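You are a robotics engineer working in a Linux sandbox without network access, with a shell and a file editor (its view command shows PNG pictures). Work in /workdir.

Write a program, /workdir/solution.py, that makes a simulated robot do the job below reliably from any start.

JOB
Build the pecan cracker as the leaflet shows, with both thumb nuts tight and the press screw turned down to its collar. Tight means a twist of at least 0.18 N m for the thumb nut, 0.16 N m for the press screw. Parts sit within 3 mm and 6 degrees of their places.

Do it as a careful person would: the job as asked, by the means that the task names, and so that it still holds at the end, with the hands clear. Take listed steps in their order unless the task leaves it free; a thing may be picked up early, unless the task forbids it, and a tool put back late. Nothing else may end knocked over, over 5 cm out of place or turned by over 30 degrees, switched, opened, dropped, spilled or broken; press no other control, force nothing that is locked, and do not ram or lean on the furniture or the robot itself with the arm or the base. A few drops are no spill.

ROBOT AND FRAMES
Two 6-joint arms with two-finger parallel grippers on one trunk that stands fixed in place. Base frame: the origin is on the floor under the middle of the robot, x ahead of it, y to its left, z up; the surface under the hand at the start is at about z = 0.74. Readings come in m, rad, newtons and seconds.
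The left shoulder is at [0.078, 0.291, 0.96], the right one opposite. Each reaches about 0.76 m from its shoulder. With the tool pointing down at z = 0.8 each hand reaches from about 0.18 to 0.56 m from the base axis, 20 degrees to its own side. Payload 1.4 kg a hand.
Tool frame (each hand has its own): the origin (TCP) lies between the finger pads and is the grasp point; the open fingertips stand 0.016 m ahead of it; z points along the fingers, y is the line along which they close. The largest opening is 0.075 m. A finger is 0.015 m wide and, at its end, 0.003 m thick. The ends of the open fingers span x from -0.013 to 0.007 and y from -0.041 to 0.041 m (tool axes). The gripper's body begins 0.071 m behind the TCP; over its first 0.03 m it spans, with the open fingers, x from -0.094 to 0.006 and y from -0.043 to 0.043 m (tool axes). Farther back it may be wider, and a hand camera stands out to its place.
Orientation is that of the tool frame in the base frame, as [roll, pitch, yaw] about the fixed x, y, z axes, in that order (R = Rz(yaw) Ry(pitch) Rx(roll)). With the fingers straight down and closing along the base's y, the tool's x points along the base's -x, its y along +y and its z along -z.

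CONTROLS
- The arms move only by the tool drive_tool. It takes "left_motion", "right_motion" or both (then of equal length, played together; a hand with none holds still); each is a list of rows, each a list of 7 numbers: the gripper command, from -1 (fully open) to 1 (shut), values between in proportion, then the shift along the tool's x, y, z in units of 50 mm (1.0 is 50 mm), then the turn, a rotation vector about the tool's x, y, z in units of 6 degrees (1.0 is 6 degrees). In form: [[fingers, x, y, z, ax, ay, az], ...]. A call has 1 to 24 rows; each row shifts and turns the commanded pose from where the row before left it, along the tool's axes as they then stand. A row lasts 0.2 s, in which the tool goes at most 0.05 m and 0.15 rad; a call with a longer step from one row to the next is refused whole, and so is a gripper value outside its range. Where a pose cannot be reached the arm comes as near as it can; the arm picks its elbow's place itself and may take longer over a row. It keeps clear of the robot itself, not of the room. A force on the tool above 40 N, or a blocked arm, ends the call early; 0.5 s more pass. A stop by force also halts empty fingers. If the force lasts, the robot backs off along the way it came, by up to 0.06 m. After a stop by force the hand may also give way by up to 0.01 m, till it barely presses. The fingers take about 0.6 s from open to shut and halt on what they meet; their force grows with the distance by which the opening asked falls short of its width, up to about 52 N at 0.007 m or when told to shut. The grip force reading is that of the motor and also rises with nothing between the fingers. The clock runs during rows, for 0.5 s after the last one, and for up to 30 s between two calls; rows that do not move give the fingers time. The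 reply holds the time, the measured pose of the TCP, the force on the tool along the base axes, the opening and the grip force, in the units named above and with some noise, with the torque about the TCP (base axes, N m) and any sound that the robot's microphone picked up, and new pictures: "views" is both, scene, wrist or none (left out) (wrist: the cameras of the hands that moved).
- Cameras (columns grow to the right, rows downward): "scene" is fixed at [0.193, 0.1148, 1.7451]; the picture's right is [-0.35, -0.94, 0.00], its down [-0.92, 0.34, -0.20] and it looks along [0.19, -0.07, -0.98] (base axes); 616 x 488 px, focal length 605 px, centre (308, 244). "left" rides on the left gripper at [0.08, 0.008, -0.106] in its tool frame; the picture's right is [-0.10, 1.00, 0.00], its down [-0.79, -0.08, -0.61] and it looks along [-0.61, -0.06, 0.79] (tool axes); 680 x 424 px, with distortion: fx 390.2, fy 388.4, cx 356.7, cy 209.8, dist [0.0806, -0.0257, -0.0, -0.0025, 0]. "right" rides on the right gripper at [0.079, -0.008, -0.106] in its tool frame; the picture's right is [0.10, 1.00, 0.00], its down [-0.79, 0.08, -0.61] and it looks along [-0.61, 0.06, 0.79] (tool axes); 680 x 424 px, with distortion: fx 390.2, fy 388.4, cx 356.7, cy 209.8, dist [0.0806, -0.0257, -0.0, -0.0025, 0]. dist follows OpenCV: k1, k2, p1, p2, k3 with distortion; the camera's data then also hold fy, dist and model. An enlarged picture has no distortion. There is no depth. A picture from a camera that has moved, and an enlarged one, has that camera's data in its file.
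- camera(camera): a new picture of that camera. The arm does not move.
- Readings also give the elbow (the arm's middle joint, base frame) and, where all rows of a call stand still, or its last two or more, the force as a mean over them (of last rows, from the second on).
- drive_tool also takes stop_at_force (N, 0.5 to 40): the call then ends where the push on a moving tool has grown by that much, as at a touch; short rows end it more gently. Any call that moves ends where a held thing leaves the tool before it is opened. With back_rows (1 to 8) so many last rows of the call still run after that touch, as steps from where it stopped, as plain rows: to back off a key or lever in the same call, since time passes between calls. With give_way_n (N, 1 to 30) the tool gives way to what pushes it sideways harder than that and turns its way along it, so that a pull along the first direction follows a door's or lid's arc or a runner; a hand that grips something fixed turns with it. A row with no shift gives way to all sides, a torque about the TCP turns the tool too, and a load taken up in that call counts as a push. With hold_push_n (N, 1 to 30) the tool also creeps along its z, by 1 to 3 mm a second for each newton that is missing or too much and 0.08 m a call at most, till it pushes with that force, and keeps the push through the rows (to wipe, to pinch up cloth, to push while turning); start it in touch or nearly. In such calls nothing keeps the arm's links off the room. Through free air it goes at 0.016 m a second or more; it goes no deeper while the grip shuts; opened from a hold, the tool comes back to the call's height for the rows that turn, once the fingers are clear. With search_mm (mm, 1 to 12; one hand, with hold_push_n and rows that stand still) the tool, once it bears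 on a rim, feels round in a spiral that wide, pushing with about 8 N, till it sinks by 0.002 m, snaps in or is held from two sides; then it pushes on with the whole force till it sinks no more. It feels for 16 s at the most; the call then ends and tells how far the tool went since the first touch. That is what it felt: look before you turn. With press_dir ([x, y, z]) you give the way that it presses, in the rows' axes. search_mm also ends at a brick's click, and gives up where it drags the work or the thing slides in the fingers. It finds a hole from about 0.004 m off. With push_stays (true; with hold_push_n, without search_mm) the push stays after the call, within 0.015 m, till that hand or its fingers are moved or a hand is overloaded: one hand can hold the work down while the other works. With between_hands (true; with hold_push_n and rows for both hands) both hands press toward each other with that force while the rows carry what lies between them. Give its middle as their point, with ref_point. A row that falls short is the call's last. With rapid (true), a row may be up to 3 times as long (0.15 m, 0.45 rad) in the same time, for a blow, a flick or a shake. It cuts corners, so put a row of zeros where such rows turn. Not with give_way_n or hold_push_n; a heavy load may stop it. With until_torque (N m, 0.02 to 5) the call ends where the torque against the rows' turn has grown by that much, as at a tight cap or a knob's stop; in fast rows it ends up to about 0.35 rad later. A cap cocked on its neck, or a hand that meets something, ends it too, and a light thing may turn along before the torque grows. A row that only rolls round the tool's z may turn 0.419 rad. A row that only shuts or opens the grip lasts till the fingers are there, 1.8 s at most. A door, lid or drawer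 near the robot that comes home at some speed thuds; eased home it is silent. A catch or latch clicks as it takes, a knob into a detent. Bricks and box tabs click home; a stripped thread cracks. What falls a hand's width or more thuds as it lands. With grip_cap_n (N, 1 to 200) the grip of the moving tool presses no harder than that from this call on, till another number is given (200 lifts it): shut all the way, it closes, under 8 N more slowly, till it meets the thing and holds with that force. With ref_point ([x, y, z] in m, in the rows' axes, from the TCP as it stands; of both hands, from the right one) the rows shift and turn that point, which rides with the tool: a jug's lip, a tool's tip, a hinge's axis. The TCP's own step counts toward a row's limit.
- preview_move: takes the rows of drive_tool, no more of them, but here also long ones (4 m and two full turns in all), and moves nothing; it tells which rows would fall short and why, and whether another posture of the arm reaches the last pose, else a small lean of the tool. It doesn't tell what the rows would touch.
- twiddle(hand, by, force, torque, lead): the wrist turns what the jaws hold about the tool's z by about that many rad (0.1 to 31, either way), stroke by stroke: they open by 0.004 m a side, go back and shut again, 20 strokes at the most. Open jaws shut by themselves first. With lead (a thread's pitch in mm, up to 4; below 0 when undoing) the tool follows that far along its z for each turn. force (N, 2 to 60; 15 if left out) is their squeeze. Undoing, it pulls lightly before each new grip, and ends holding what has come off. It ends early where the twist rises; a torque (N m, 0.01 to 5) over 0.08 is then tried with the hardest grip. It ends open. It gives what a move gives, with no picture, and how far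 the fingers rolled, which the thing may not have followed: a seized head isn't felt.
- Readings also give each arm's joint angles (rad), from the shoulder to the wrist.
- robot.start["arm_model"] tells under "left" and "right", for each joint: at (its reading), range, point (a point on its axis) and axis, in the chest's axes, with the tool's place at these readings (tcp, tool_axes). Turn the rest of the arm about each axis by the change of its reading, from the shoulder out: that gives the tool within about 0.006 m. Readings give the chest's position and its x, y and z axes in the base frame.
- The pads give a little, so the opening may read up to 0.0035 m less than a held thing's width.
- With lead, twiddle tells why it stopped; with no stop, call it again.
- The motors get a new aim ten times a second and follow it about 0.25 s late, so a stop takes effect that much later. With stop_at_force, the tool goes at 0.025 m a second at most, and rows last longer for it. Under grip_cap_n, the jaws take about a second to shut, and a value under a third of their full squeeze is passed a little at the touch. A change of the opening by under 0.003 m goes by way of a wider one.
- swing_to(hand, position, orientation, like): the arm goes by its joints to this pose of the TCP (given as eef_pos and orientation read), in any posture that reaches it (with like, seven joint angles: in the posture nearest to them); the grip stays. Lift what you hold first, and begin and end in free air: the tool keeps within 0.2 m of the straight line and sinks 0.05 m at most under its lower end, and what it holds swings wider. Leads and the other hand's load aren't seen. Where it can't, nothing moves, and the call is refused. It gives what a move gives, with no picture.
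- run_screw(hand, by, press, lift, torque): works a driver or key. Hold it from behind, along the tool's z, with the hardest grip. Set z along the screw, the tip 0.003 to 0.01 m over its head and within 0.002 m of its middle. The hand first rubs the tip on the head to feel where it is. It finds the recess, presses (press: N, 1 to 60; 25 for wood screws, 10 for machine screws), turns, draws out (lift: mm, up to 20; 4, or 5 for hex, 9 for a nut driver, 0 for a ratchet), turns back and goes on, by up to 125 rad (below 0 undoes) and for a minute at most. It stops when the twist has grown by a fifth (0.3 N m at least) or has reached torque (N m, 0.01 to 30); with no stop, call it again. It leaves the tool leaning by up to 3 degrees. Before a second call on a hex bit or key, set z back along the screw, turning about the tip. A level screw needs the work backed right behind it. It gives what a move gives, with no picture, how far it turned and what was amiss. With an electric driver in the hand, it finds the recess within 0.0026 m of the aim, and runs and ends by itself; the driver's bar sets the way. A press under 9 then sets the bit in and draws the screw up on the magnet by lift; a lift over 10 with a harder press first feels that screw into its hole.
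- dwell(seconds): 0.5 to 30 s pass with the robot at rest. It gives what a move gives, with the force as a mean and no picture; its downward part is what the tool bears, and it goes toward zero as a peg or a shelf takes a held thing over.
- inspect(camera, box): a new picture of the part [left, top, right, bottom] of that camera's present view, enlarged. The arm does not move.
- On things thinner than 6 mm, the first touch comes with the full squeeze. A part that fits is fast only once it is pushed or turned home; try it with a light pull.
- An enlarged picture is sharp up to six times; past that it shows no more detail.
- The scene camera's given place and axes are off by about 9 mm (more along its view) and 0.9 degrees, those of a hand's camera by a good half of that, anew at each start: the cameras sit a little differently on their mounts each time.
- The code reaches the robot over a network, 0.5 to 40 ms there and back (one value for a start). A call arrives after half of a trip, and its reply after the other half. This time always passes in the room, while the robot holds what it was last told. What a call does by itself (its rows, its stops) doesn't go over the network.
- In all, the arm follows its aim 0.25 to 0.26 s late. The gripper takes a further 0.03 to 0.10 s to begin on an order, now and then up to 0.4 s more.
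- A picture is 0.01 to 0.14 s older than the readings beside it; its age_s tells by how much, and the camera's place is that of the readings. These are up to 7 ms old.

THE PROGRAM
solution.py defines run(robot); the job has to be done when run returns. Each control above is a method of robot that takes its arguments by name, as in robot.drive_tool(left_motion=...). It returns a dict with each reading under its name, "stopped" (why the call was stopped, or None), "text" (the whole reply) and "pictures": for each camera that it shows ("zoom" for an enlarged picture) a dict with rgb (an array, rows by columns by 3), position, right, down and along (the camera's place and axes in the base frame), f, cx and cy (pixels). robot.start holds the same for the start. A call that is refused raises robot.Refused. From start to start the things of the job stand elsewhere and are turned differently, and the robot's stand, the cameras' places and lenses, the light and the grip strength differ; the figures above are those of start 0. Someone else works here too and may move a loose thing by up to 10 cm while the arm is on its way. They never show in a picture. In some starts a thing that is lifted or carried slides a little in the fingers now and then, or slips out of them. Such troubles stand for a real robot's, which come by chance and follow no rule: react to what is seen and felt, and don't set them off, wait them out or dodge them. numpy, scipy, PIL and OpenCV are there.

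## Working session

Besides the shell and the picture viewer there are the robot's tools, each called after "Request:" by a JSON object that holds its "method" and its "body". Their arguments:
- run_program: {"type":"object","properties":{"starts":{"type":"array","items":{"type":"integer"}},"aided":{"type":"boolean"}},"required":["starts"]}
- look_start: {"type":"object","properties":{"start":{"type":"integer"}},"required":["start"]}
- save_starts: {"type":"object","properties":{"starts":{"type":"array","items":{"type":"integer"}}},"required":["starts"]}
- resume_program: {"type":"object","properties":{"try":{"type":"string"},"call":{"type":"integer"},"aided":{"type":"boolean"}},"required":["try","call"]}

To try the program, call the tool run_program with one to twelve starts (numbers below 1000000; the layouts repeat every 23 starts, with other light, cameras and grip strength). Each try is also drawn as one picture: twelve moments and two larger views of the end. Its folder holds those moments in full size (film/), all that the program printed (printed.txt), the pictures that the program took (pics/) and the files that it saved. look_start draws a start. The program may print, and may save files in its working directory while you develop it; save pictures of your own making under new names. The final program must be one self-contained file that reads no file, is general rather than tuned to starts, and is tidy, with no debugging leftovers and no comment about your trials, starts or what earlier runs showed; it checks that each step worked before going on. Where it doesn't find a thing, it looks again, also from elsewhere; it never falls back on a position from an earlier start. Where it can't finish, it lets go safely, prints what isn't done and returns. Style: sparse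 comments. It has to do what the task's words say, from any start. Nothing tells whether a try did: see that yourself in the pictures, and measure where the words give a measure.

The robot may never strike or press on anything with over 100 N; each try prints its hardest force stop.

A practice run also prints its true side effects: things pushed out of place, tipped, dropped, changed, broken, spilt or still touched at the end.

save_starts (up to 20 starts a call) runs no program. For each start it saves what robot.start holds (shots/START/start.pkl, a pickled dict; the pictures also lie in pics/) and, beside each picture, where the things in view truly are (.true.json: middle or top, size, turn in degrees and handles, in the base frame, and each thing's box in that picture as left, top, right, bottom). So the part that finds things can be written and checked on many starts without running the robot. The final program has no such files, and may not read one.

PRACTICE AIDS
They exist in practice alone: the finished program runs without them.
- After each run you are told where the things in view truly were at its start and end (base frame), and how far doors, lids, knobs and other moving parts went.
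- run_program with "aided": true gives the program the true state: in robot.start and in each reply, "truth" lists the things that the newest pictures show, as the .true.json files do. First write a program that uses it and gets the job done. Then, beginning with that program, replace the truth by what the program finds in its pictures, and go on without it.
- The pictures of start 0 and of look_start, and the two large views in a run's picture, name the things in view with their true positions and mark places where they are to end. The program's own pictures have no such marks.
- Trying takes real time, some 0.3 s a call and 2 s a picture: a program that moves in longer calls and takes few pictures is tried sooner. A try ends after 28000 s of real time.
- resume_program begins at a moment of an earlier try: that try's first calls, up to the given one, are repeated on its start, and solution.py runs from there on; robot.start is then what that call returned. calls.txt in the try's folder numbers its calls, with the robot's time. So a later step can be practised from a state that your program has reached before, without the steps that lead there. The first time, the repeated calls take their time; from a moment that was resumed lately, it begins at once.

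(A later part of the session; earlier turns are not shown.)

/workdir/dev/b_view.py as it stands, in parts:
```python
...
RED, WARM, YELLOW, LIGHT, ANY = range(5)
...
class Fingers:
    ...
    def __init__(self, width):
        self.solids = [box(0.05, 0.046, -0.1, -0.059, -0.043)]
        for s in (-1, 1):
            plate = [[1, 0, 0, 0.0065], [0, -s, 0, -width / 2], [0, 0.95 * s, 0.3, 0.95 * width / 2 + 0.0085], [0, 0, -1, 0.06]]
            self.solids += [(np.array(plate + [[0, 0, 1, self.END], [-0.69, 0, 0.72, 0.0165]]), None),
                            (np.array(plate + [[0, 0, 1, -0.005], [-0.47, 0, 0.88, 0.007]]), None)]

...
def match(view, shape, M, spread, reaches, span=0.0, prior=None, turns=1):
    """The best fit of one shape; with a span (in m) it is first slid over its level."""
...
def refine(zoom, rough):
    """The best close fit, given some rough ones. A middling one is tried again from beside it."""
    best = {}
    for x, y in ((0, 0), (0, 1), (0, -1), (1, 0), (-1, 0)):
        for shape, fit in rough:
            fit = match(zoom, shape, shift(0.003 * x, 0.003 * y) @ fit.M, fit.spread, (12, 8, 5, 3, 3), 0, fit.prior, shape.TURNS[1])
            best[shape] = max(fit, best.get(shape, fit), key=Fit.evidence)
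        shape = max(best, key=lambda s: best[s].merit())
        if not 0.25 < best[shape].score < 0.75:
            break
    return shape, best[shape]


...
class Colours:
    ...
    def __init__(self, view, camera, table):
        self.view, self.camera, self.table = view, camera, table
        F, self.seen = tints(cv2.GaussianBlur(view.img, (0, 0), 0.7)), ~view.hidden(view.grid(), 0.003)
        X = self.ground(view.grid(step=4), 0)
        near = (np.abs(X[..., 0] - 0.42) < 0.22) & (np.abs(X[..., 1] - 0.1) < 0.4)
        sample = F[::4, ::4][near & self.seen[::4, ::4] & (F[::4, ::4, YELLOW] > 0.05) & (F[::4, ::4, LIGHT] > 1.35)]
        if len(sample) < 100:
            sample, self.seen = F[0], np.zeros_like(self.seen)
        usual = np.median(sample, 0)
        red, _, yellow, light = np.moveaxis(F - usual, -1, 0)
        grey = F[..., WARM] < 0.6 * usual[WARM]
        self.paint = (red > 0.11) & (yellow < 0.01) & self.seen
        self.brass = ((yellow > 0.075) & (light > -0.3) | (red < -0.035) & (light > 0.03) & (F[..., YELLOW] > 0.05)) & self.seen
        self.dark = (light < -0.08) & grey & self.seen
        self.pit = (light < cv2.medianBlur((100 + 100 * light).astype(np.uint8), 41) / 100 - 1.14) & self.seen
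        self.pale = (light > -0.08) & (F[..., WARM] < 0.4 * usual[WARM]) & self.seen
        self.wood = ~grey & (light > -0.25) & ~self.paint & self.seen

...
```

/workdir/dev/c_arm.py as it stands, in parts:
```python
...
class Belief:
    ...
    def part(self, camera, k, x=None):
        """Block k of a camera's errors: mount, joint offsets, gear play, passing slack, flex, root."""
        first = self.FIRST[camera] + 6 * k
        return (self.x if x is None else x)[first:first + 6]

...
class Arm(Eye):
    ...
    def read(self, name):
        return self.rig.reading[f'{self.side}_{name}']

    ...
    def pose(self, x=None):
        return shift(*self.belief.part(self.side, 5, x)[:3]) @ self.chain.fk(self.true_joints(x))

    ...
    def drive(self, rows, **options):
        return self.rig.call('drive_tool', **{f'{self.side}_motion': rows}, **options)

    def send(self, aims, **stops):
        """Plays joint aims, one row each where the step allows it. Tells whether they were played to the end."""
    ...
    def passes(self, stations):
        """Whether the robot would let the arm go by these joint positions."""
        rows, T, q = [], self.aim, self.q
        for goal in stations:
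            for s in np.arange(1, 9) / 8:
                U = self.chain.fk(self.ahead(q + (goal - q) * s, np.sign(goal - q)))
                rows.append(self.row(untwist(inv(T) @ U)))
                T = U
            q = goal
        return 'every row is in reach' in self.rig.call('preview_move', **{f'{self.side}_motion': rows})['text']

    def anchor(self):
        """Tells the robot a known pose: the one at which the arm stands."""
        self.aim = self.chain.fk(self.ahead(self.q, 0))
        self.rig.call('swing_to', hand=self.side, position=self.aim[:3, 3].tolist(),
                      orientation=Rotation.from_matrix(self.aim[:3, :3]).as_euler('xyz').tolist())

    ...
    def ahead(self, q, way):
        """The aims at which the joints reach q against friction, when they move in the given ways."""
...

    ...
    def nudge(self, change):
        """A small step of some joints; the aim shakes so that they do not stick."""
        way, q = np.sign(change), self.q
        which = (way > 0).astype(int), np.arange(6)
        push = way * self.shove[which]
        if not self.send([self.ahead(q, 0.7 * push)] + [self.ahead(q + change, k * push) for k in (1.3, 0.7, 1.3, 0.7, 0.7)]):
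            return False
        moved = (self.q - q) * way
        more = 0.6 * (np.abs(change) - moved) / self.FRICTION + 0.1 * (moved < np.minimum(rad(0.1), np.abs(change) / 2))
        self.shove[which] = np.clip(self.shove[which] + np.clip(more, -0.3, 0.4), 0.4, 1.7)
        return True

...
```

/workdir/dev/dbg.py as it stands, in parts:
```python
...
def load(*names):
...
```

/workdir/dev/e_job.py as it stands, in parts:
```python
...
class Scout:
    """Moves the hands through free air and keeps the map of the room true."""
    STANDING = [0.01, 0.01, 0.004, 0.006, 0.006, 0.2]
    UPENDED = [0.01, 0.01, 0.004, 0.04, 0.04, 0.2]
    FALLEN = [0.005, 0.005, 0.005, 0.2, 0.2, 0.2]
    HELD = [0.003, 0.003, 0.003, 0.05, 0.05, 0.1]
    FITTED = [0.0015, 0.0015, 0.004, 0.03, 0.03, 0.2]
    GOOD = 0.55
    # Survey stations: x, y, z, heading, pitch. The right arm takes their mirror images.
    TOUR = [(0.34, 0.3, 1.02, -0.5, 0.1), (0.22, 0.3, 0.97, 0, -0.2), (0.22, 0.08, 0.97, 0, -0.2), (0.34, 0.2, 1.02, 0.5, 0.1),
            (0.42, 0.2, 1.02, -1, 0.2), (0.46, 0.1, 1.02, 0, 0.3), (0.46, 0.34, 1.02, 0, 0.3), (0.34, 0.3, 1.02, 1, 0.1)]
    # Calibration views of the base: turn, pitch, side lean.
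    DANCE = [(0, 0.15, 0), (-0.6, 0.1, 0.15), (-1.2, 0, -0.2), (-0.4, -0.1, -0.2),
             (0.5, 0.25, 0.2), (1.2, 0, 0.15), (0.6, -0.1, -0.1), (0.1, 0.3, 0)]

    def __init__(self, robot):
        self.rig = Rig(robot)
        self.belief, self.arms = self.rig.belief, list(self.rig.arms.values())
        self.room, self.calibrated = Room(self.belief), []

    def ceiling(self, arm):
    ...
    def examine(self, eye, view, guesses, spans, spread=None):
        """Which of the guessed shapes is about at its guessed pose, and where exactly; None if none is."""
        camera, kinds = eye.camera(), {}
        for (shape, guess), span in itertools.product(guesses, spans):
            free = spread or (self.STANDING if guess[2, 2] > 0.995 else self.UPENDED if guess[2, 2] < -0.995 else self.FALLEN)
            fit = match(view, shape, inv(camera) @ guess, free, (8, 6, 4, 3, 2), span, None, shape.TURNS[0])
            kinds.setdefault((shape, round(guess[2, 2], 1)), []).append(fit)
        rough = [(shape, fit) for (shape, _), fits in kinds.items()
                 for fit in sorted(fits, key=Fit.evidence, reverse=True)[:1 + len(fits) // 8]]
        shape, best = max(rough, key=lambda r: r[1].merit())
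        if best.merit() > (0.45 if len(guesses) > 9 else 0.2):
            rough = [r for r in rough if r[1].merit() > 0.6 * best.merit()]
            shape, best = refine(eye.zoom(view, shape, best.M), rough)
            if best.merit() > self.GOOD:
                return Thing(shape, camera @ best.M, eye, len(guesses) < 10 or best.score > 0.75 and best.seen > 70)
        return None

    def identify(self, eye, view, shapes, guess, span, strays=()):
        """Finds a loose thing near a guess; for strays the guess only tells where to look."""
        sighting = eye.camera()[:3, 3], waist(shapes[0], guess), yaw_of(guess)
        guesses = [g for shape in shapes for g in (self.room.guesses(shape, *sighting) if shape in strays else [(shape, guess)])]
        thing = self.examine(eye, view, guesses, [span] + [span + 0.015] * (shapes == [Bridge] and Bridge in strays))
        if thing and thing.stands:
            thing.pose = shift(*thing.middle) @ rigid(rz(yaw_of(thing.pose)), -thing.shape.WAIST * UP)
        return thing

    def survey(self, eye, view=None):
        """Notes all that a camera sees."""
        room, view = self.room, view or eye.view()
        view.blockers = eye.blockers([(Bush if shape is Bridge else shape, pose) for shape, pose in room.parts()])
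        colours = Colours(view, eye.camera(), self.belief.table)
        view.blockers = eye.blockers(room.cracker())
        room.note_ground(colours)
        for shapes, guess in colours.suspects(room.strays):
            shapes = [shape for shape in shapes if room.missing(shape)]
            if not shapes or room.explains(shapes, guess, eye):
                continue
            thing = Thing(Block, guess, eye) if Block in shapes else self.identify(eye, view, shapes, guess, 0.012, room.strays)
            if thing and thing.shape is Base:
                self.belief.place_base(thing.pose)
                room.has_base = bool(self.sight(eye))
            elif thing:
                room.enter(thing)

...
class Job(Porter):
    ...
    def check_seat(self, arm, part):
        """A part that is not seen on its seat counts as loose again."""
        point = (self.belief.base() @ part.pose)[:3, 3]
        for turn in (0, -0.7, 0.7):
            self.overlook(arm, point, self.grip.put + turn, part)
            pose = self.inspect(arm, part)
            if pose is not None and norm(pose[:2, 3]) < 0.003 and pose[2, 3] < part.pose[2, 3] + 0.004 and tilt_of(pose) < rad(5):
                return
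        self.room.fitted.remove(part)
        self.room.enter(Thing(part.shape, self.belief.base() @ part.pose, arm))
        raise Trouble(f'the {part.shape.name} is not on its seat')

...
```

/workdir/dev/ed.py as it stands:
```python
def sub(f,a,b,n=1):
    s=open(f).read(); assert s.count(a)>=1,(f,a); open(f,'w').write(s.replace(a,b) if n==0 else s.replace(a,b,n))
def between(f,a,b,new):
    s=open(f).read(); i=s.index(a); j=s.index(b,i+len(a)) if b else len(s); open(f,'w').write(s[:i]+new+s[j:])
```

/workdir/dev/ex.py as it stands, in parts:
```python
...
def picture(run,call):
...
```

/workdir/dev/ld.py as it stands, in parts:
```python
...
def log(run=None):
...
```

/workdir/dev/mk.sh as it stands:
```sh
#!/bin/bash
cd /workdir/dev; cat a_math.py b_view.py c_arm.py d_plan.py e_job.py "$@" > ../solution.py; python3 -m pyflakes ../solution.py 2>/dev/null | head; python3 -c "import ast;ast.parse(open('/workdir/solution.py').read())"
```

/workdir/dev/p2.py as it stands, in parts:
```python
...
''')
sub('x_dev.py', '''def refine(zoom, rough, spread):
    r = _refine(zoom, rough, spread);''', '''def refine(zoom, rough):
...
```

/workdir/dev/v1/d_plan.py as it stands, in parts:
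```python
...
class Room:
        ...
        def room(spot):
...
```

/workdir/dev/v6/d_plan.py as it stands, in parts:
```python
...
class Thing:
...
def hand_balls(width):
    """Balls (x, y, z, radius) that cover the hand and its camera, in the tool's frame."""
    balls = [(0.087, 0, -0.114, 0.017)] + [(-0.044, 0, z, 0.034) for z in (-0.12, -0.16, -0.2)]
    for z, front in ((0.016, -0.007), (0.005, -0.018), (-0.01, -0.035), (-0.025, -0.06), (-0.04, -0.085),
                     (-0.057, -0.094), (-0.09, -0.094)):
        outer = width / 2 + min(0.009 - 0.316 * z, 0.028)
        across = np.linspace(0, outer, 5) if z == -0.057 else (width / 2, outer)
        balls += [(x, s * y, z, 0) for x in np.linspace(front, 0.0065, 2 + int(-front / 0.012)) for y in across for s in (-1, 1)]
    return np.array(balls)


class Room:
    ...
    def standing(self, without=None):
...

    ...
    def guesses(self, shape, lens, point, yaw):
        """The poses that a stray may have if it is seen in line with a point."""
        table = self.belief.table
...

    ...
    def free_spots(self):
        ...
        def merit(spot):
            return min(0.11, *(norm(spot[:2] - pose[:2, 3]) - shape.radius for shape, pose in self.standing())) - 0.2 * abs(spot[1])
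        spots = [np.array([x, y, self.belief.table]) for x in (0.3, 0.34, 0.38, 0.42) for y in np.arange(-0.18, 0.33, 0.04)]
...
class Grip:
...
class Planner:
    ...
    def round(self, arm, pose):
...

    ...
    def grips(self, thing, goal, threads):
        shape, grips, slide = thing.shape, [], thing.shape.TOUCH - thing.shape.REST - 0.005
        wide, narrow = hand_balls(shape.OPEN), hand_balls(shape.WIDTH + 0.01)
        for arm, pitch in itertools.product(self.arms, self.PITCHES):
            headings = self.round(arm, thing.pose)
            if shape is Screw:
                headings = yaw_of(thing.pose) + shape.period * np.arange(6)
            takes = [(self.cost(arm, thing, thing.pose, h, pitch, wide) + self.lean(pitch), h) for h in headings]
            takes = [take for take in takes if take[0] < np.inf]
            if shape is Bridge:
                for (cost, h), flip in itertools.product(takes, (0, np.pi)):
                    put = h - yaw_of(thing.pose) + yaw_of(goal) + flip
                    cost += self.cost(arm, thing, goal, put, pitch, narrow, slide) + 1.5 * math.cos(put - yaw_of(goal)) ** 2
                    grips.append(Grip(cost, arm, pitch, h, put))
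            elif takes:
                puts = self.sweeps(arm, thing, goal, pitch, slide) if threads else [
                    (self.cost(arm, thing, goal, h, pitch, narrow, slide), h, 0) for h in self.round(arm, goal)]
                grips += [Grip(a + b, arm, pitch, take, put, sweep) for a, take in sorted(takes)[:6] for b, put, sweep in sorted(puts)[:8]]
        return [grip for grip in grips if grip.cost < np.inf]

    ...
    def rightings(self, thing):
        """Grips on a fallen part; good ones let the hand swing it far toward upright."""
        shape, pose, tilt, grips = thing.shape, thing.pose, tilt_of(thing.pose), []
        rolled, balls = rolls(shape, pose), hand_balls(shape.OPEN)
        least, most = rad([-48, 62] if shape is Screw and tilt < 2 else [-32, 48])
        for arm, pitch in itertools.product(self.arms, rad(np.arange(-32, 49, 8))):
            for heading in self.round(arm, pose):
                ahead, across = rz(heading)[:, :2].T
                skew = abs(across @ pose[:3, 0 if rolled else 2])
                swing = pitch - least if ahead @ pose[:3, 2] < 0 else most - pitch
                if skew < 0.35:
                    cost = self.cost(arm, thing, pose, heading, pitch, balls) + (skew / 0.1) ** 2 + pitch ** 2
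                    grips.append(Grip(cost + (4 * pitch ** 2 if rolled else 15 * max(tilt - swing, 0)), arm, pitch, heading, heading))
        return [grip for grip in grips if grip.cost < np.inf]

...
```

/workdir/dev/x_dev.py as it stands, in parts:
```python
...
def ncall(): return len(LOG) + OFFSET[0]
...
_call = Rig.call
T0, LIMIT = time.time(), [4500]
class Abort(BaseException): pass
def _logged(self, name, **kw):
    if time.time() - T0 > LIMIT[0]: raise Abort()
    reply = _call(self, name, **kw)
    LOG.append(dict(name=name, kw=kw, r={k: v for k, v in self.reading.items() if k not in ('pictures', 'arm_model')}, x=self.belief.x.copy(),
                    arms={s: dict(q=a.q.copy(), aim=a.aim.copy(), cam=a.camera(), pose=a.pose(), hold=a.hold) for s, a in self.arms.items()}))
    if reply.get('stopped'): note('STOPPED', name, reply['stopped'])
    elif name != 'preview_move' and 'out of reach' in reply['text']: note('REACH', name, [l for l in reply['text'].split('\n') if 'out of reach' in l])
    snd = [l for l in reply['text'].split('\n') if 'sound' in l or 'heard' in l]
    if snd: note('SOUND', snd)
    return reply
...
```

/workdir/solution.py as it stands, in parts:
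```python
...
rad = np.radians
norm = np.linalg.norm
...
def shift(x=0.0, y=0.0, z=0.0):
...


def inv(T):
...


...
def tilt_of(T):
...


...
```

```bash
cd /workdir/dev; python3 - <<'E'
from ed import *
sub('b_view.py',"plate = [[1, 0, 0, 0.0065], [0, -s, 0, -width / 2], [0, 0.95 * s, 0.3, 0.95 * width / 2 + 0.0085], [0, 0, -1, 0.06]]",
"plate = [[1, 0, 0, 0.0065], [0, -s, 0, -width / 2],\n                     [0, 0.95 * s, 0.3, 0.95 * width / 2 + 0.0085], [0, 0, -1, 0.06]]")
sub('b_view.py',"            fit = match(zoom, shape, shift(0.003 * x, 0.003 * y) @ fit.M, fit.spread, (12, 8, 5, 3, 3), 0, fit.prior, shape.TURNS[1])",
"            start = shift(0.003 * x, 0.003 * y) @ fit.M\n            fit = match(zoom, shape, start, fit.spread, (12, 8, 5, 3, 3), 0, fit.prior, shape.TURNS[1])")
sub('b_view.py',"        self.brass = ((yellow > 0.075) & (light > -0.3) | (red < -0.035) & (light > 0.03) & (F[..., YELLOW] > 0.05)) & self.seen",
"        glint = (red < -0.035) & (light > 0.03) & (F[..., YELLOW] > 0.05)\n        self.brass = ((yellow > 0.075) & (light > -0.3) | glint) & self.seen")
sub('c_arm.py',"        if not self.send([self.ahead(q, 0.7 * push)] + [self.ahead(q + change, k * push) for k in (1.3, 0.7, 1.3, 0.7, 0.7)]):",
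"        shaken = [self.ahead(q + change, k * push) for k in (1.3, 0.7, 1.3, 0.7, 0.7)]\n        if not self.send([self.ahead(q, 0.7 * push), *shaken]):")
sub('d_plan.py',"        balls += [(x, s * y, z, 0) for x in np.linspace(front, 0.0065, 2 + int(-front / 0.012)) for y in across for s in (-1, 1)]",
"        along = np.linspace(front, 0.0065, 2 + int(-front / 0.012))\n        balls += [(x, s * y, z, 0) for x in along for y in across for s in (-1, 1)]")
sub('d_plan.py',"            return min(0.11, *(norm(spot[:2] - pose[:2, 3]) - shape.radius for shape, pose in self.standing())) - 0.2 * abs(spot[1])",
"            gaps = [norm(spot[:2] - pose[:2, 3]) - shape.radius for shape, pose in self.standing()]\n            return min([0.11, *gaps]) - 0.2 * abs(spot[1])")
sub('d_plan.py',"                grips += [Grip(a + b, arm, pitch, take, put, sweep) for a, take in sorted(takes)[:6] for b, put, sweep in sorted(puts)[:8]]",
"                grips += [Grip(a + b, arm, pitch, take, put, sweep)\n                          for a, take in sorted(takes)[:6] for b, put, sweep in sorted(puts)[:8]]")
sub('d_plan.py',"                    grips.append(Grip(cost + (4 * pitch ** 2 if rolled else 15 * max(tilt - swing, 0)), arm, pitch, heading, heading))",
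"                    cost += 4 * pitch ** 2 if rolled else 15 * max(tilt - swing, 0)\n                    grips.append(Grip(cost, arm, pitch, heading, heading))")
between('e_job.py',"    TOUR = [","    # Calibration","""    TOUR = [(0.34, 0.3, 1.02, -0.5, 0.1), (0.22, 0.3, 0.97, 0, -0.2), (0.22, 0.08, 0.97, 0, -0.2),
            (0.34, 0.2, 1.02, 0.5, 0.1), (0.42, 0.2, 1.02, -1, 0.2), (0.46, 0.1, 1.02, 0, 0.3),
            (0.46, 0.34, 1.02, 0, 0.3), (0.34, 0.3, 1.02, 1, 0.1)]
""")
sub('e_job.py',"            free = spread or (self.STANDING if guess[2, 2] > 0.995 else self.UPENDED if guess[2, 2] < -0.995 else self.FALLEN)\n",
"            up = guess[2, 2]\n            free = spread or (self.STANDING if up > 0.995 else self.UPENDED if up < -0.995 else self.FALLEN)\n")
sub('e_job.py',"round(guess[2, 2], 1)","round(up, 1)")
sub('e_job.py',"        guesses = [g for shape in shapes for g in (self.room.guesses(shape, *sighting) if shape in strays else [(shape, guess)])]",
"        guesses = [g for shape in shapes\n                   for g in (self.room.guesses(shape, *sighting) if shape in strays else [(shape, guess)])]")
sub('e_job.py',"            thing = Thing(Block, guess, eye) if Block in shapes else self.identify(eye, view, shapes, guess, 0.012, room.strays)",
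"            thing = (Thing(Block, guess, eye) if Block in shapes\n                     else self.identify(eye, view, shapes, guess, 0.012, room.strays))")
sub('e_job.py',"            if pose is not None and norm(pose[:2, 3]) < 0.003 and pose[2, 3] < part.pose[2, 3] + 0.004 and tilt_of(pose) < rad(5):",
"            if (pose is not None and norm(pose[:2, 3]) < 0.003 and pose[2, 3] < part.pose[2, 3] + 0.004\n                    and tilt_of(pose) < rad(5)):")
E
./mk.sh; cat > t50.py <<'E'
exec(open('/workdir/dev/ex.py').read().split("if __name__")[0])
old={}
for n in ('a_math','b_view'): exec(open('/workdir/dev/v6/'+n+'.py').read(),old)
E=log('038_start32')['exam']; worst=0
for e in E[::6]:
    out=[]
    for g in (globals(),old):
        v=g['View'](picture('038_start32',e['view'])); v.blockers=[(g[s] if isinstance(s,str) else g['Fingers'](s),p) for s,p in e['blockers']]
        f=g['match'](v,g[e['shape']],inv(e['cam'])@e['guess'],[.01,.01,.004,.006,.006,.2],(8,6,4,3,2),.012)
        c=g['Colours'](v,e['cam'],.74)
        out.append(np.r_[f.M.ravel(),f.score,f.seen,c.brass.sum()])
    worst=max(worst,np.abs(out[0]-out[1]).max())
print(len(E[::6]),worst)
E
python3 t50.py; python3 -m pyflakes ../solution.py; grep -n "#" ../solution.py | cut -c1-150
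```

```text
27:# ---------------------------------------------------------------- rigid motions
163:# ---------------------------------------------------------------- pictures
243:# ---------------------------------------------------------------- shapes of the parts
411:# For each loose part: WAIST is the height of its middle and HOLD that of the fingertips on it; WIDTH and OPEN are
412:# gripper openings; TOUCH, REST and HOME are its heights over the table when it first meets the cracker, when it has
413:# slid on and when it is home. LIES are the tilts in which it may come to rest, each with a number of directions;
414:# on the cracker it may also lean.
738:# ---------------------------------------------------------------- what the pictures have told
809:# ---------------------------------------------------------------- cameras and arms
1111:# ---------------------------------------------------------------- the room and the choice of grips
1464:# ---------------------------------------------------------------- finding things
1474:    # Survey stations: x, y, z, heading, pitch. The right arm takes their mirror images.
1478:    # Calibration views of the base: turn, pitch, side lean.
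1681:# ---------------------------------------------------------------- taking and putting down
1820:# ---------------------------------------------------------------- the job
Traceback (most recent call last):
  File "/workdir/dev/t50.py", line 8, in <module>
    v=g['View'](picture('038_start32',e['view'])); v.blockers=[(g[s] if isinstance(s,str) else g['Fingers'](s),p) for s,p in e['blockers']]
                                                                ~^^^
KeyError: 'Trunk'
python3.13: No module named pyflakes
```

```bash
cd /workdir/dev; sed -i "s/(g\[s\] if isinstance/(globals()[s] if isinstance/" t50.py; python3 t50.py; python3 - <<'E'
import ast,builtins,symtable
s=open('/workdir/solution.py').read(); g={}
exec(compile(s,'solution.py','exec'),g)
def walk(t):
    for y in t.get_symbols():
        if y.is_global() and y.is_referenced() and y.get_name() not in g and not hasattr(builtins,y.get_name()): print('undefined',t.get_name(),y.get_name())
    for c in t.get_children(): walk(c)
walk(symtable.symtable(s,'s','exec')); print('names ok', 'open(' in s, 'truth' in s)
E
mkdir -p v7; cp [a-e]_*.py ../solution.py v7/; md5sum ../solution.py
```

```text
13 0
undefined top self
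undefined top thing
names ok False False
013bfda95475c458ee59e31b83fc0702  ../solution.py
```

Request:
{"method": "run_program", "body": {"starts": [12,13,14,15], "aided": false}}

```text
start 12: the program ran to its end; ended at 1359 s after 691 calls; force stops 0; side effects: none; picture: runs/039_start12/film.png
truly, at the start (base frame, m): cracker base middle [0.351, 0.16, 0.798], turned -86.0 degrees; anvil cup middle [0.254, 0.237, 0.753], turned -121.0 degrees; cracker bridge middle [0.313, 0.461, 0.752], turned -160.0 degrees; thumb nut middle [0.321, -0.149, 0.748], turned -152.0 degrees; thumb nut middle [0.488, 0.147, 0.748], turned 20.0 degrees; press screw middle [0.515, 0.079, 0.777], turned -62.0 degrees; oak block middle [0.455, -0.09, 0.76], turned -90.0 degrees; cracker leaflet middle [0.685, 0.224, 0.873], turned -92.0 degrees
truly, at the end (base frame, m): cracker base middle [0.35, 0.16, 0.798], turned -86.0 degrees; anvil cup middle [0.35, 0.161, 0.771], turned -119.0 degrees; cracker bridge middle [0.35, 0.16, 0.843], turned 94.0 degrees; thumb nut middle [0.354, 0.101, 0.855], turned -44.0 degrees; thumb nut middle [0.346, 0.22, 0.855], turned 0.0 degrees; press screw middle [0.35, 0.16, 0.857], turned 155.0 degrees
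Setback: the left arm was stopped in row 8 (left hand): the held thing left the tool; the commanded pose is now the measured one

start 13: the program ran to its end; ended at 1401 s after 702 calls; force stops 0; side effects: none; picture: runs/039_start13/film.png
truly, at the start (base frame, m): cracker base middle [0.48, 0.187, 0.798], turned 144.0 degrees; anvil cup middle [0.421, 0.012, 0.753], turned -164.0 degrees; cracker bridge middle [0.52, 0.333, 0.752], turned 19.0 degrees; thumb nut middle [0.346, -0.035, 0.748], turned 77.0 degrees; thumb nut middle [0.575, -0.031, 0.748], turned -68.0 degrees; press screw middle [0.52, -0.105, 0.777], turned 35.0 degrees; oak block middle [0.505, -0.19, 0.76], turned -90.0 degrees; cracker leaflet middle [0.75, 0.206, 0.873], turned -82.0 degrees
truly, at the end (base frame, m): cracker base middle [0.48, 0.187, 0.798], turned 144.0 degrees; anvil cup middle [0.479, 0.187, 0.771], turned -151.0 degrees; cracker bridge middle [0.48, 0.186, 0.843], turned 144.0 degrees; thumb nut middle [0.528, 0.151, 0.855], turned -175.0 degrees; thumb nut middle [0.431, 0.222, 0.855], turned 27.0 degrees; press screw middle [0.48, 0.186, 0.857], turned 164.0 degrees
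Setback: the thumb nut is not where it was

start 14: the program ran to its end; ended at 834 s after 469 calls; force stops 0; side effects: none; picture: runs/039_start14/film.png
truly, at the start (base frame, m): cracker base middle [0.286, -0.112, 0.798], turned 156.0 degrees; anvil cup middle [0.263, 0.096, 0.753], turned -120.0 degrees; cracker bridge middle [0.462, 0.084, 0.752], turned -170.0 degrees; thumb nut middle [0.51, -0.318, 0.748], turned -129.0 degrees; thumb nut middle [0.498, 0.005, 0.748], turned 19.0 degrees; press screw middle [0.341, 0.024, 0.777], turned 173.0 degrees; oak block middle [0.405, -0.24, 0.76], turned -90.0 degrees; whole pecan middle [0.668, -0.229, 0.755], turned -4.0 degrees
truly, at the end (base frame, m): cracker base middle [0.286, -0.112, 0.798], turned 156.0 degrees; anvil cup middle [0.286, -0.113, 0.771], turned -154.0 degrees; cracker bridge middle [0.286, -0.112, 0.843], turned 156.0 degrees; thumb nut middle [0.51, -0.318, 0.748], turned -129.0 degrees; thumb nut middle [0.231, -0.088, 0.855], turned 73.0 degrees; press screw middle [0.341, 0.024, 0.777], turned 173.0 degrees; oak block middle [0.405, -0.24, 0.76], turned -90.0 degrees; berry sprig middle [0.488, 0.656, 0.786], turned -90.0 degrees; gilded pecan sprig middle [0.562, 0.656, 0.786], turned -90.0 degrees
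Setback: the thumb nut is out of reach
Setback: the thumb nut is out of reach
Setback: the thumb nut is out of reach
Setback: the thumb nut is out of reach
Setback: the thumb nut is out of reach
Setback: the thumb nut is out of reach
Setback: the thumb nut is out of reach
Setback: the thumb nut is out of reach
Setback: the thumb nut is out of reach
Setback: the thumb nut is out of reach
Setback: the thumb nut is out of reach
Setback: the thumb nut is out of reach
Setback: the thumb nut is out of reach
Setback: the thumb nut is out of reach
Setback: the thumb nut is out of reach
Not done: the second thumb nut tight, the press screw down to its collar

start 15: the program ran to its end; ended at 353 s after 197 calls; force stops 0; side effects: none; picture: runs/039_start15/film.png
truly, at the start (base frame, m): cracker base middle [0.439, -0.026, 0.798], turned 84.0 degrees; anvil cup middle [0.416, 0.189, 0.753], turned 113.0 degrees; cracker bridge middle [0.318, 0.385, 0.752], turned -24.0 degrees; thumb nut middle [0.333, 0.202, 0.748], turned 85.0 degrees; thumb nut middle [0.338, -0.051, 0.748], turned -149.0 degrees; press screw middle [0.481, -0.244, 0.777], turned -24.0 degrees; cracker leaflet middle [0.663, 0.173, 0.873], turned -103.0 degrees; oak block middle [0.466, -0.194, 0.76], turned -93.0 degrees
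truly, at the end (base frame, m): cracker bridge middle [0.318, 0.385, 0.752], turned -24.0 degrees; thumb nut middle [0.338, -0.051, 0.748], turned -149.0 degrees; press screw middle [0.481, -0.244, 0.777], turned -24.0 degrees; oak block middle [0.466, -0.194, 0.76], turned -93.0 degrees; berry sprig middle [0.538, 0.706, 0.786], turned -90.0 degrees
Setback: the base was not found
Setback: the base was not found
Setback: the base was not found
Not done: the anvil cup in its ring, the bridge on the posts, the first thumb nut tight, the second thumb nut tight, the press screw down to its collar
```

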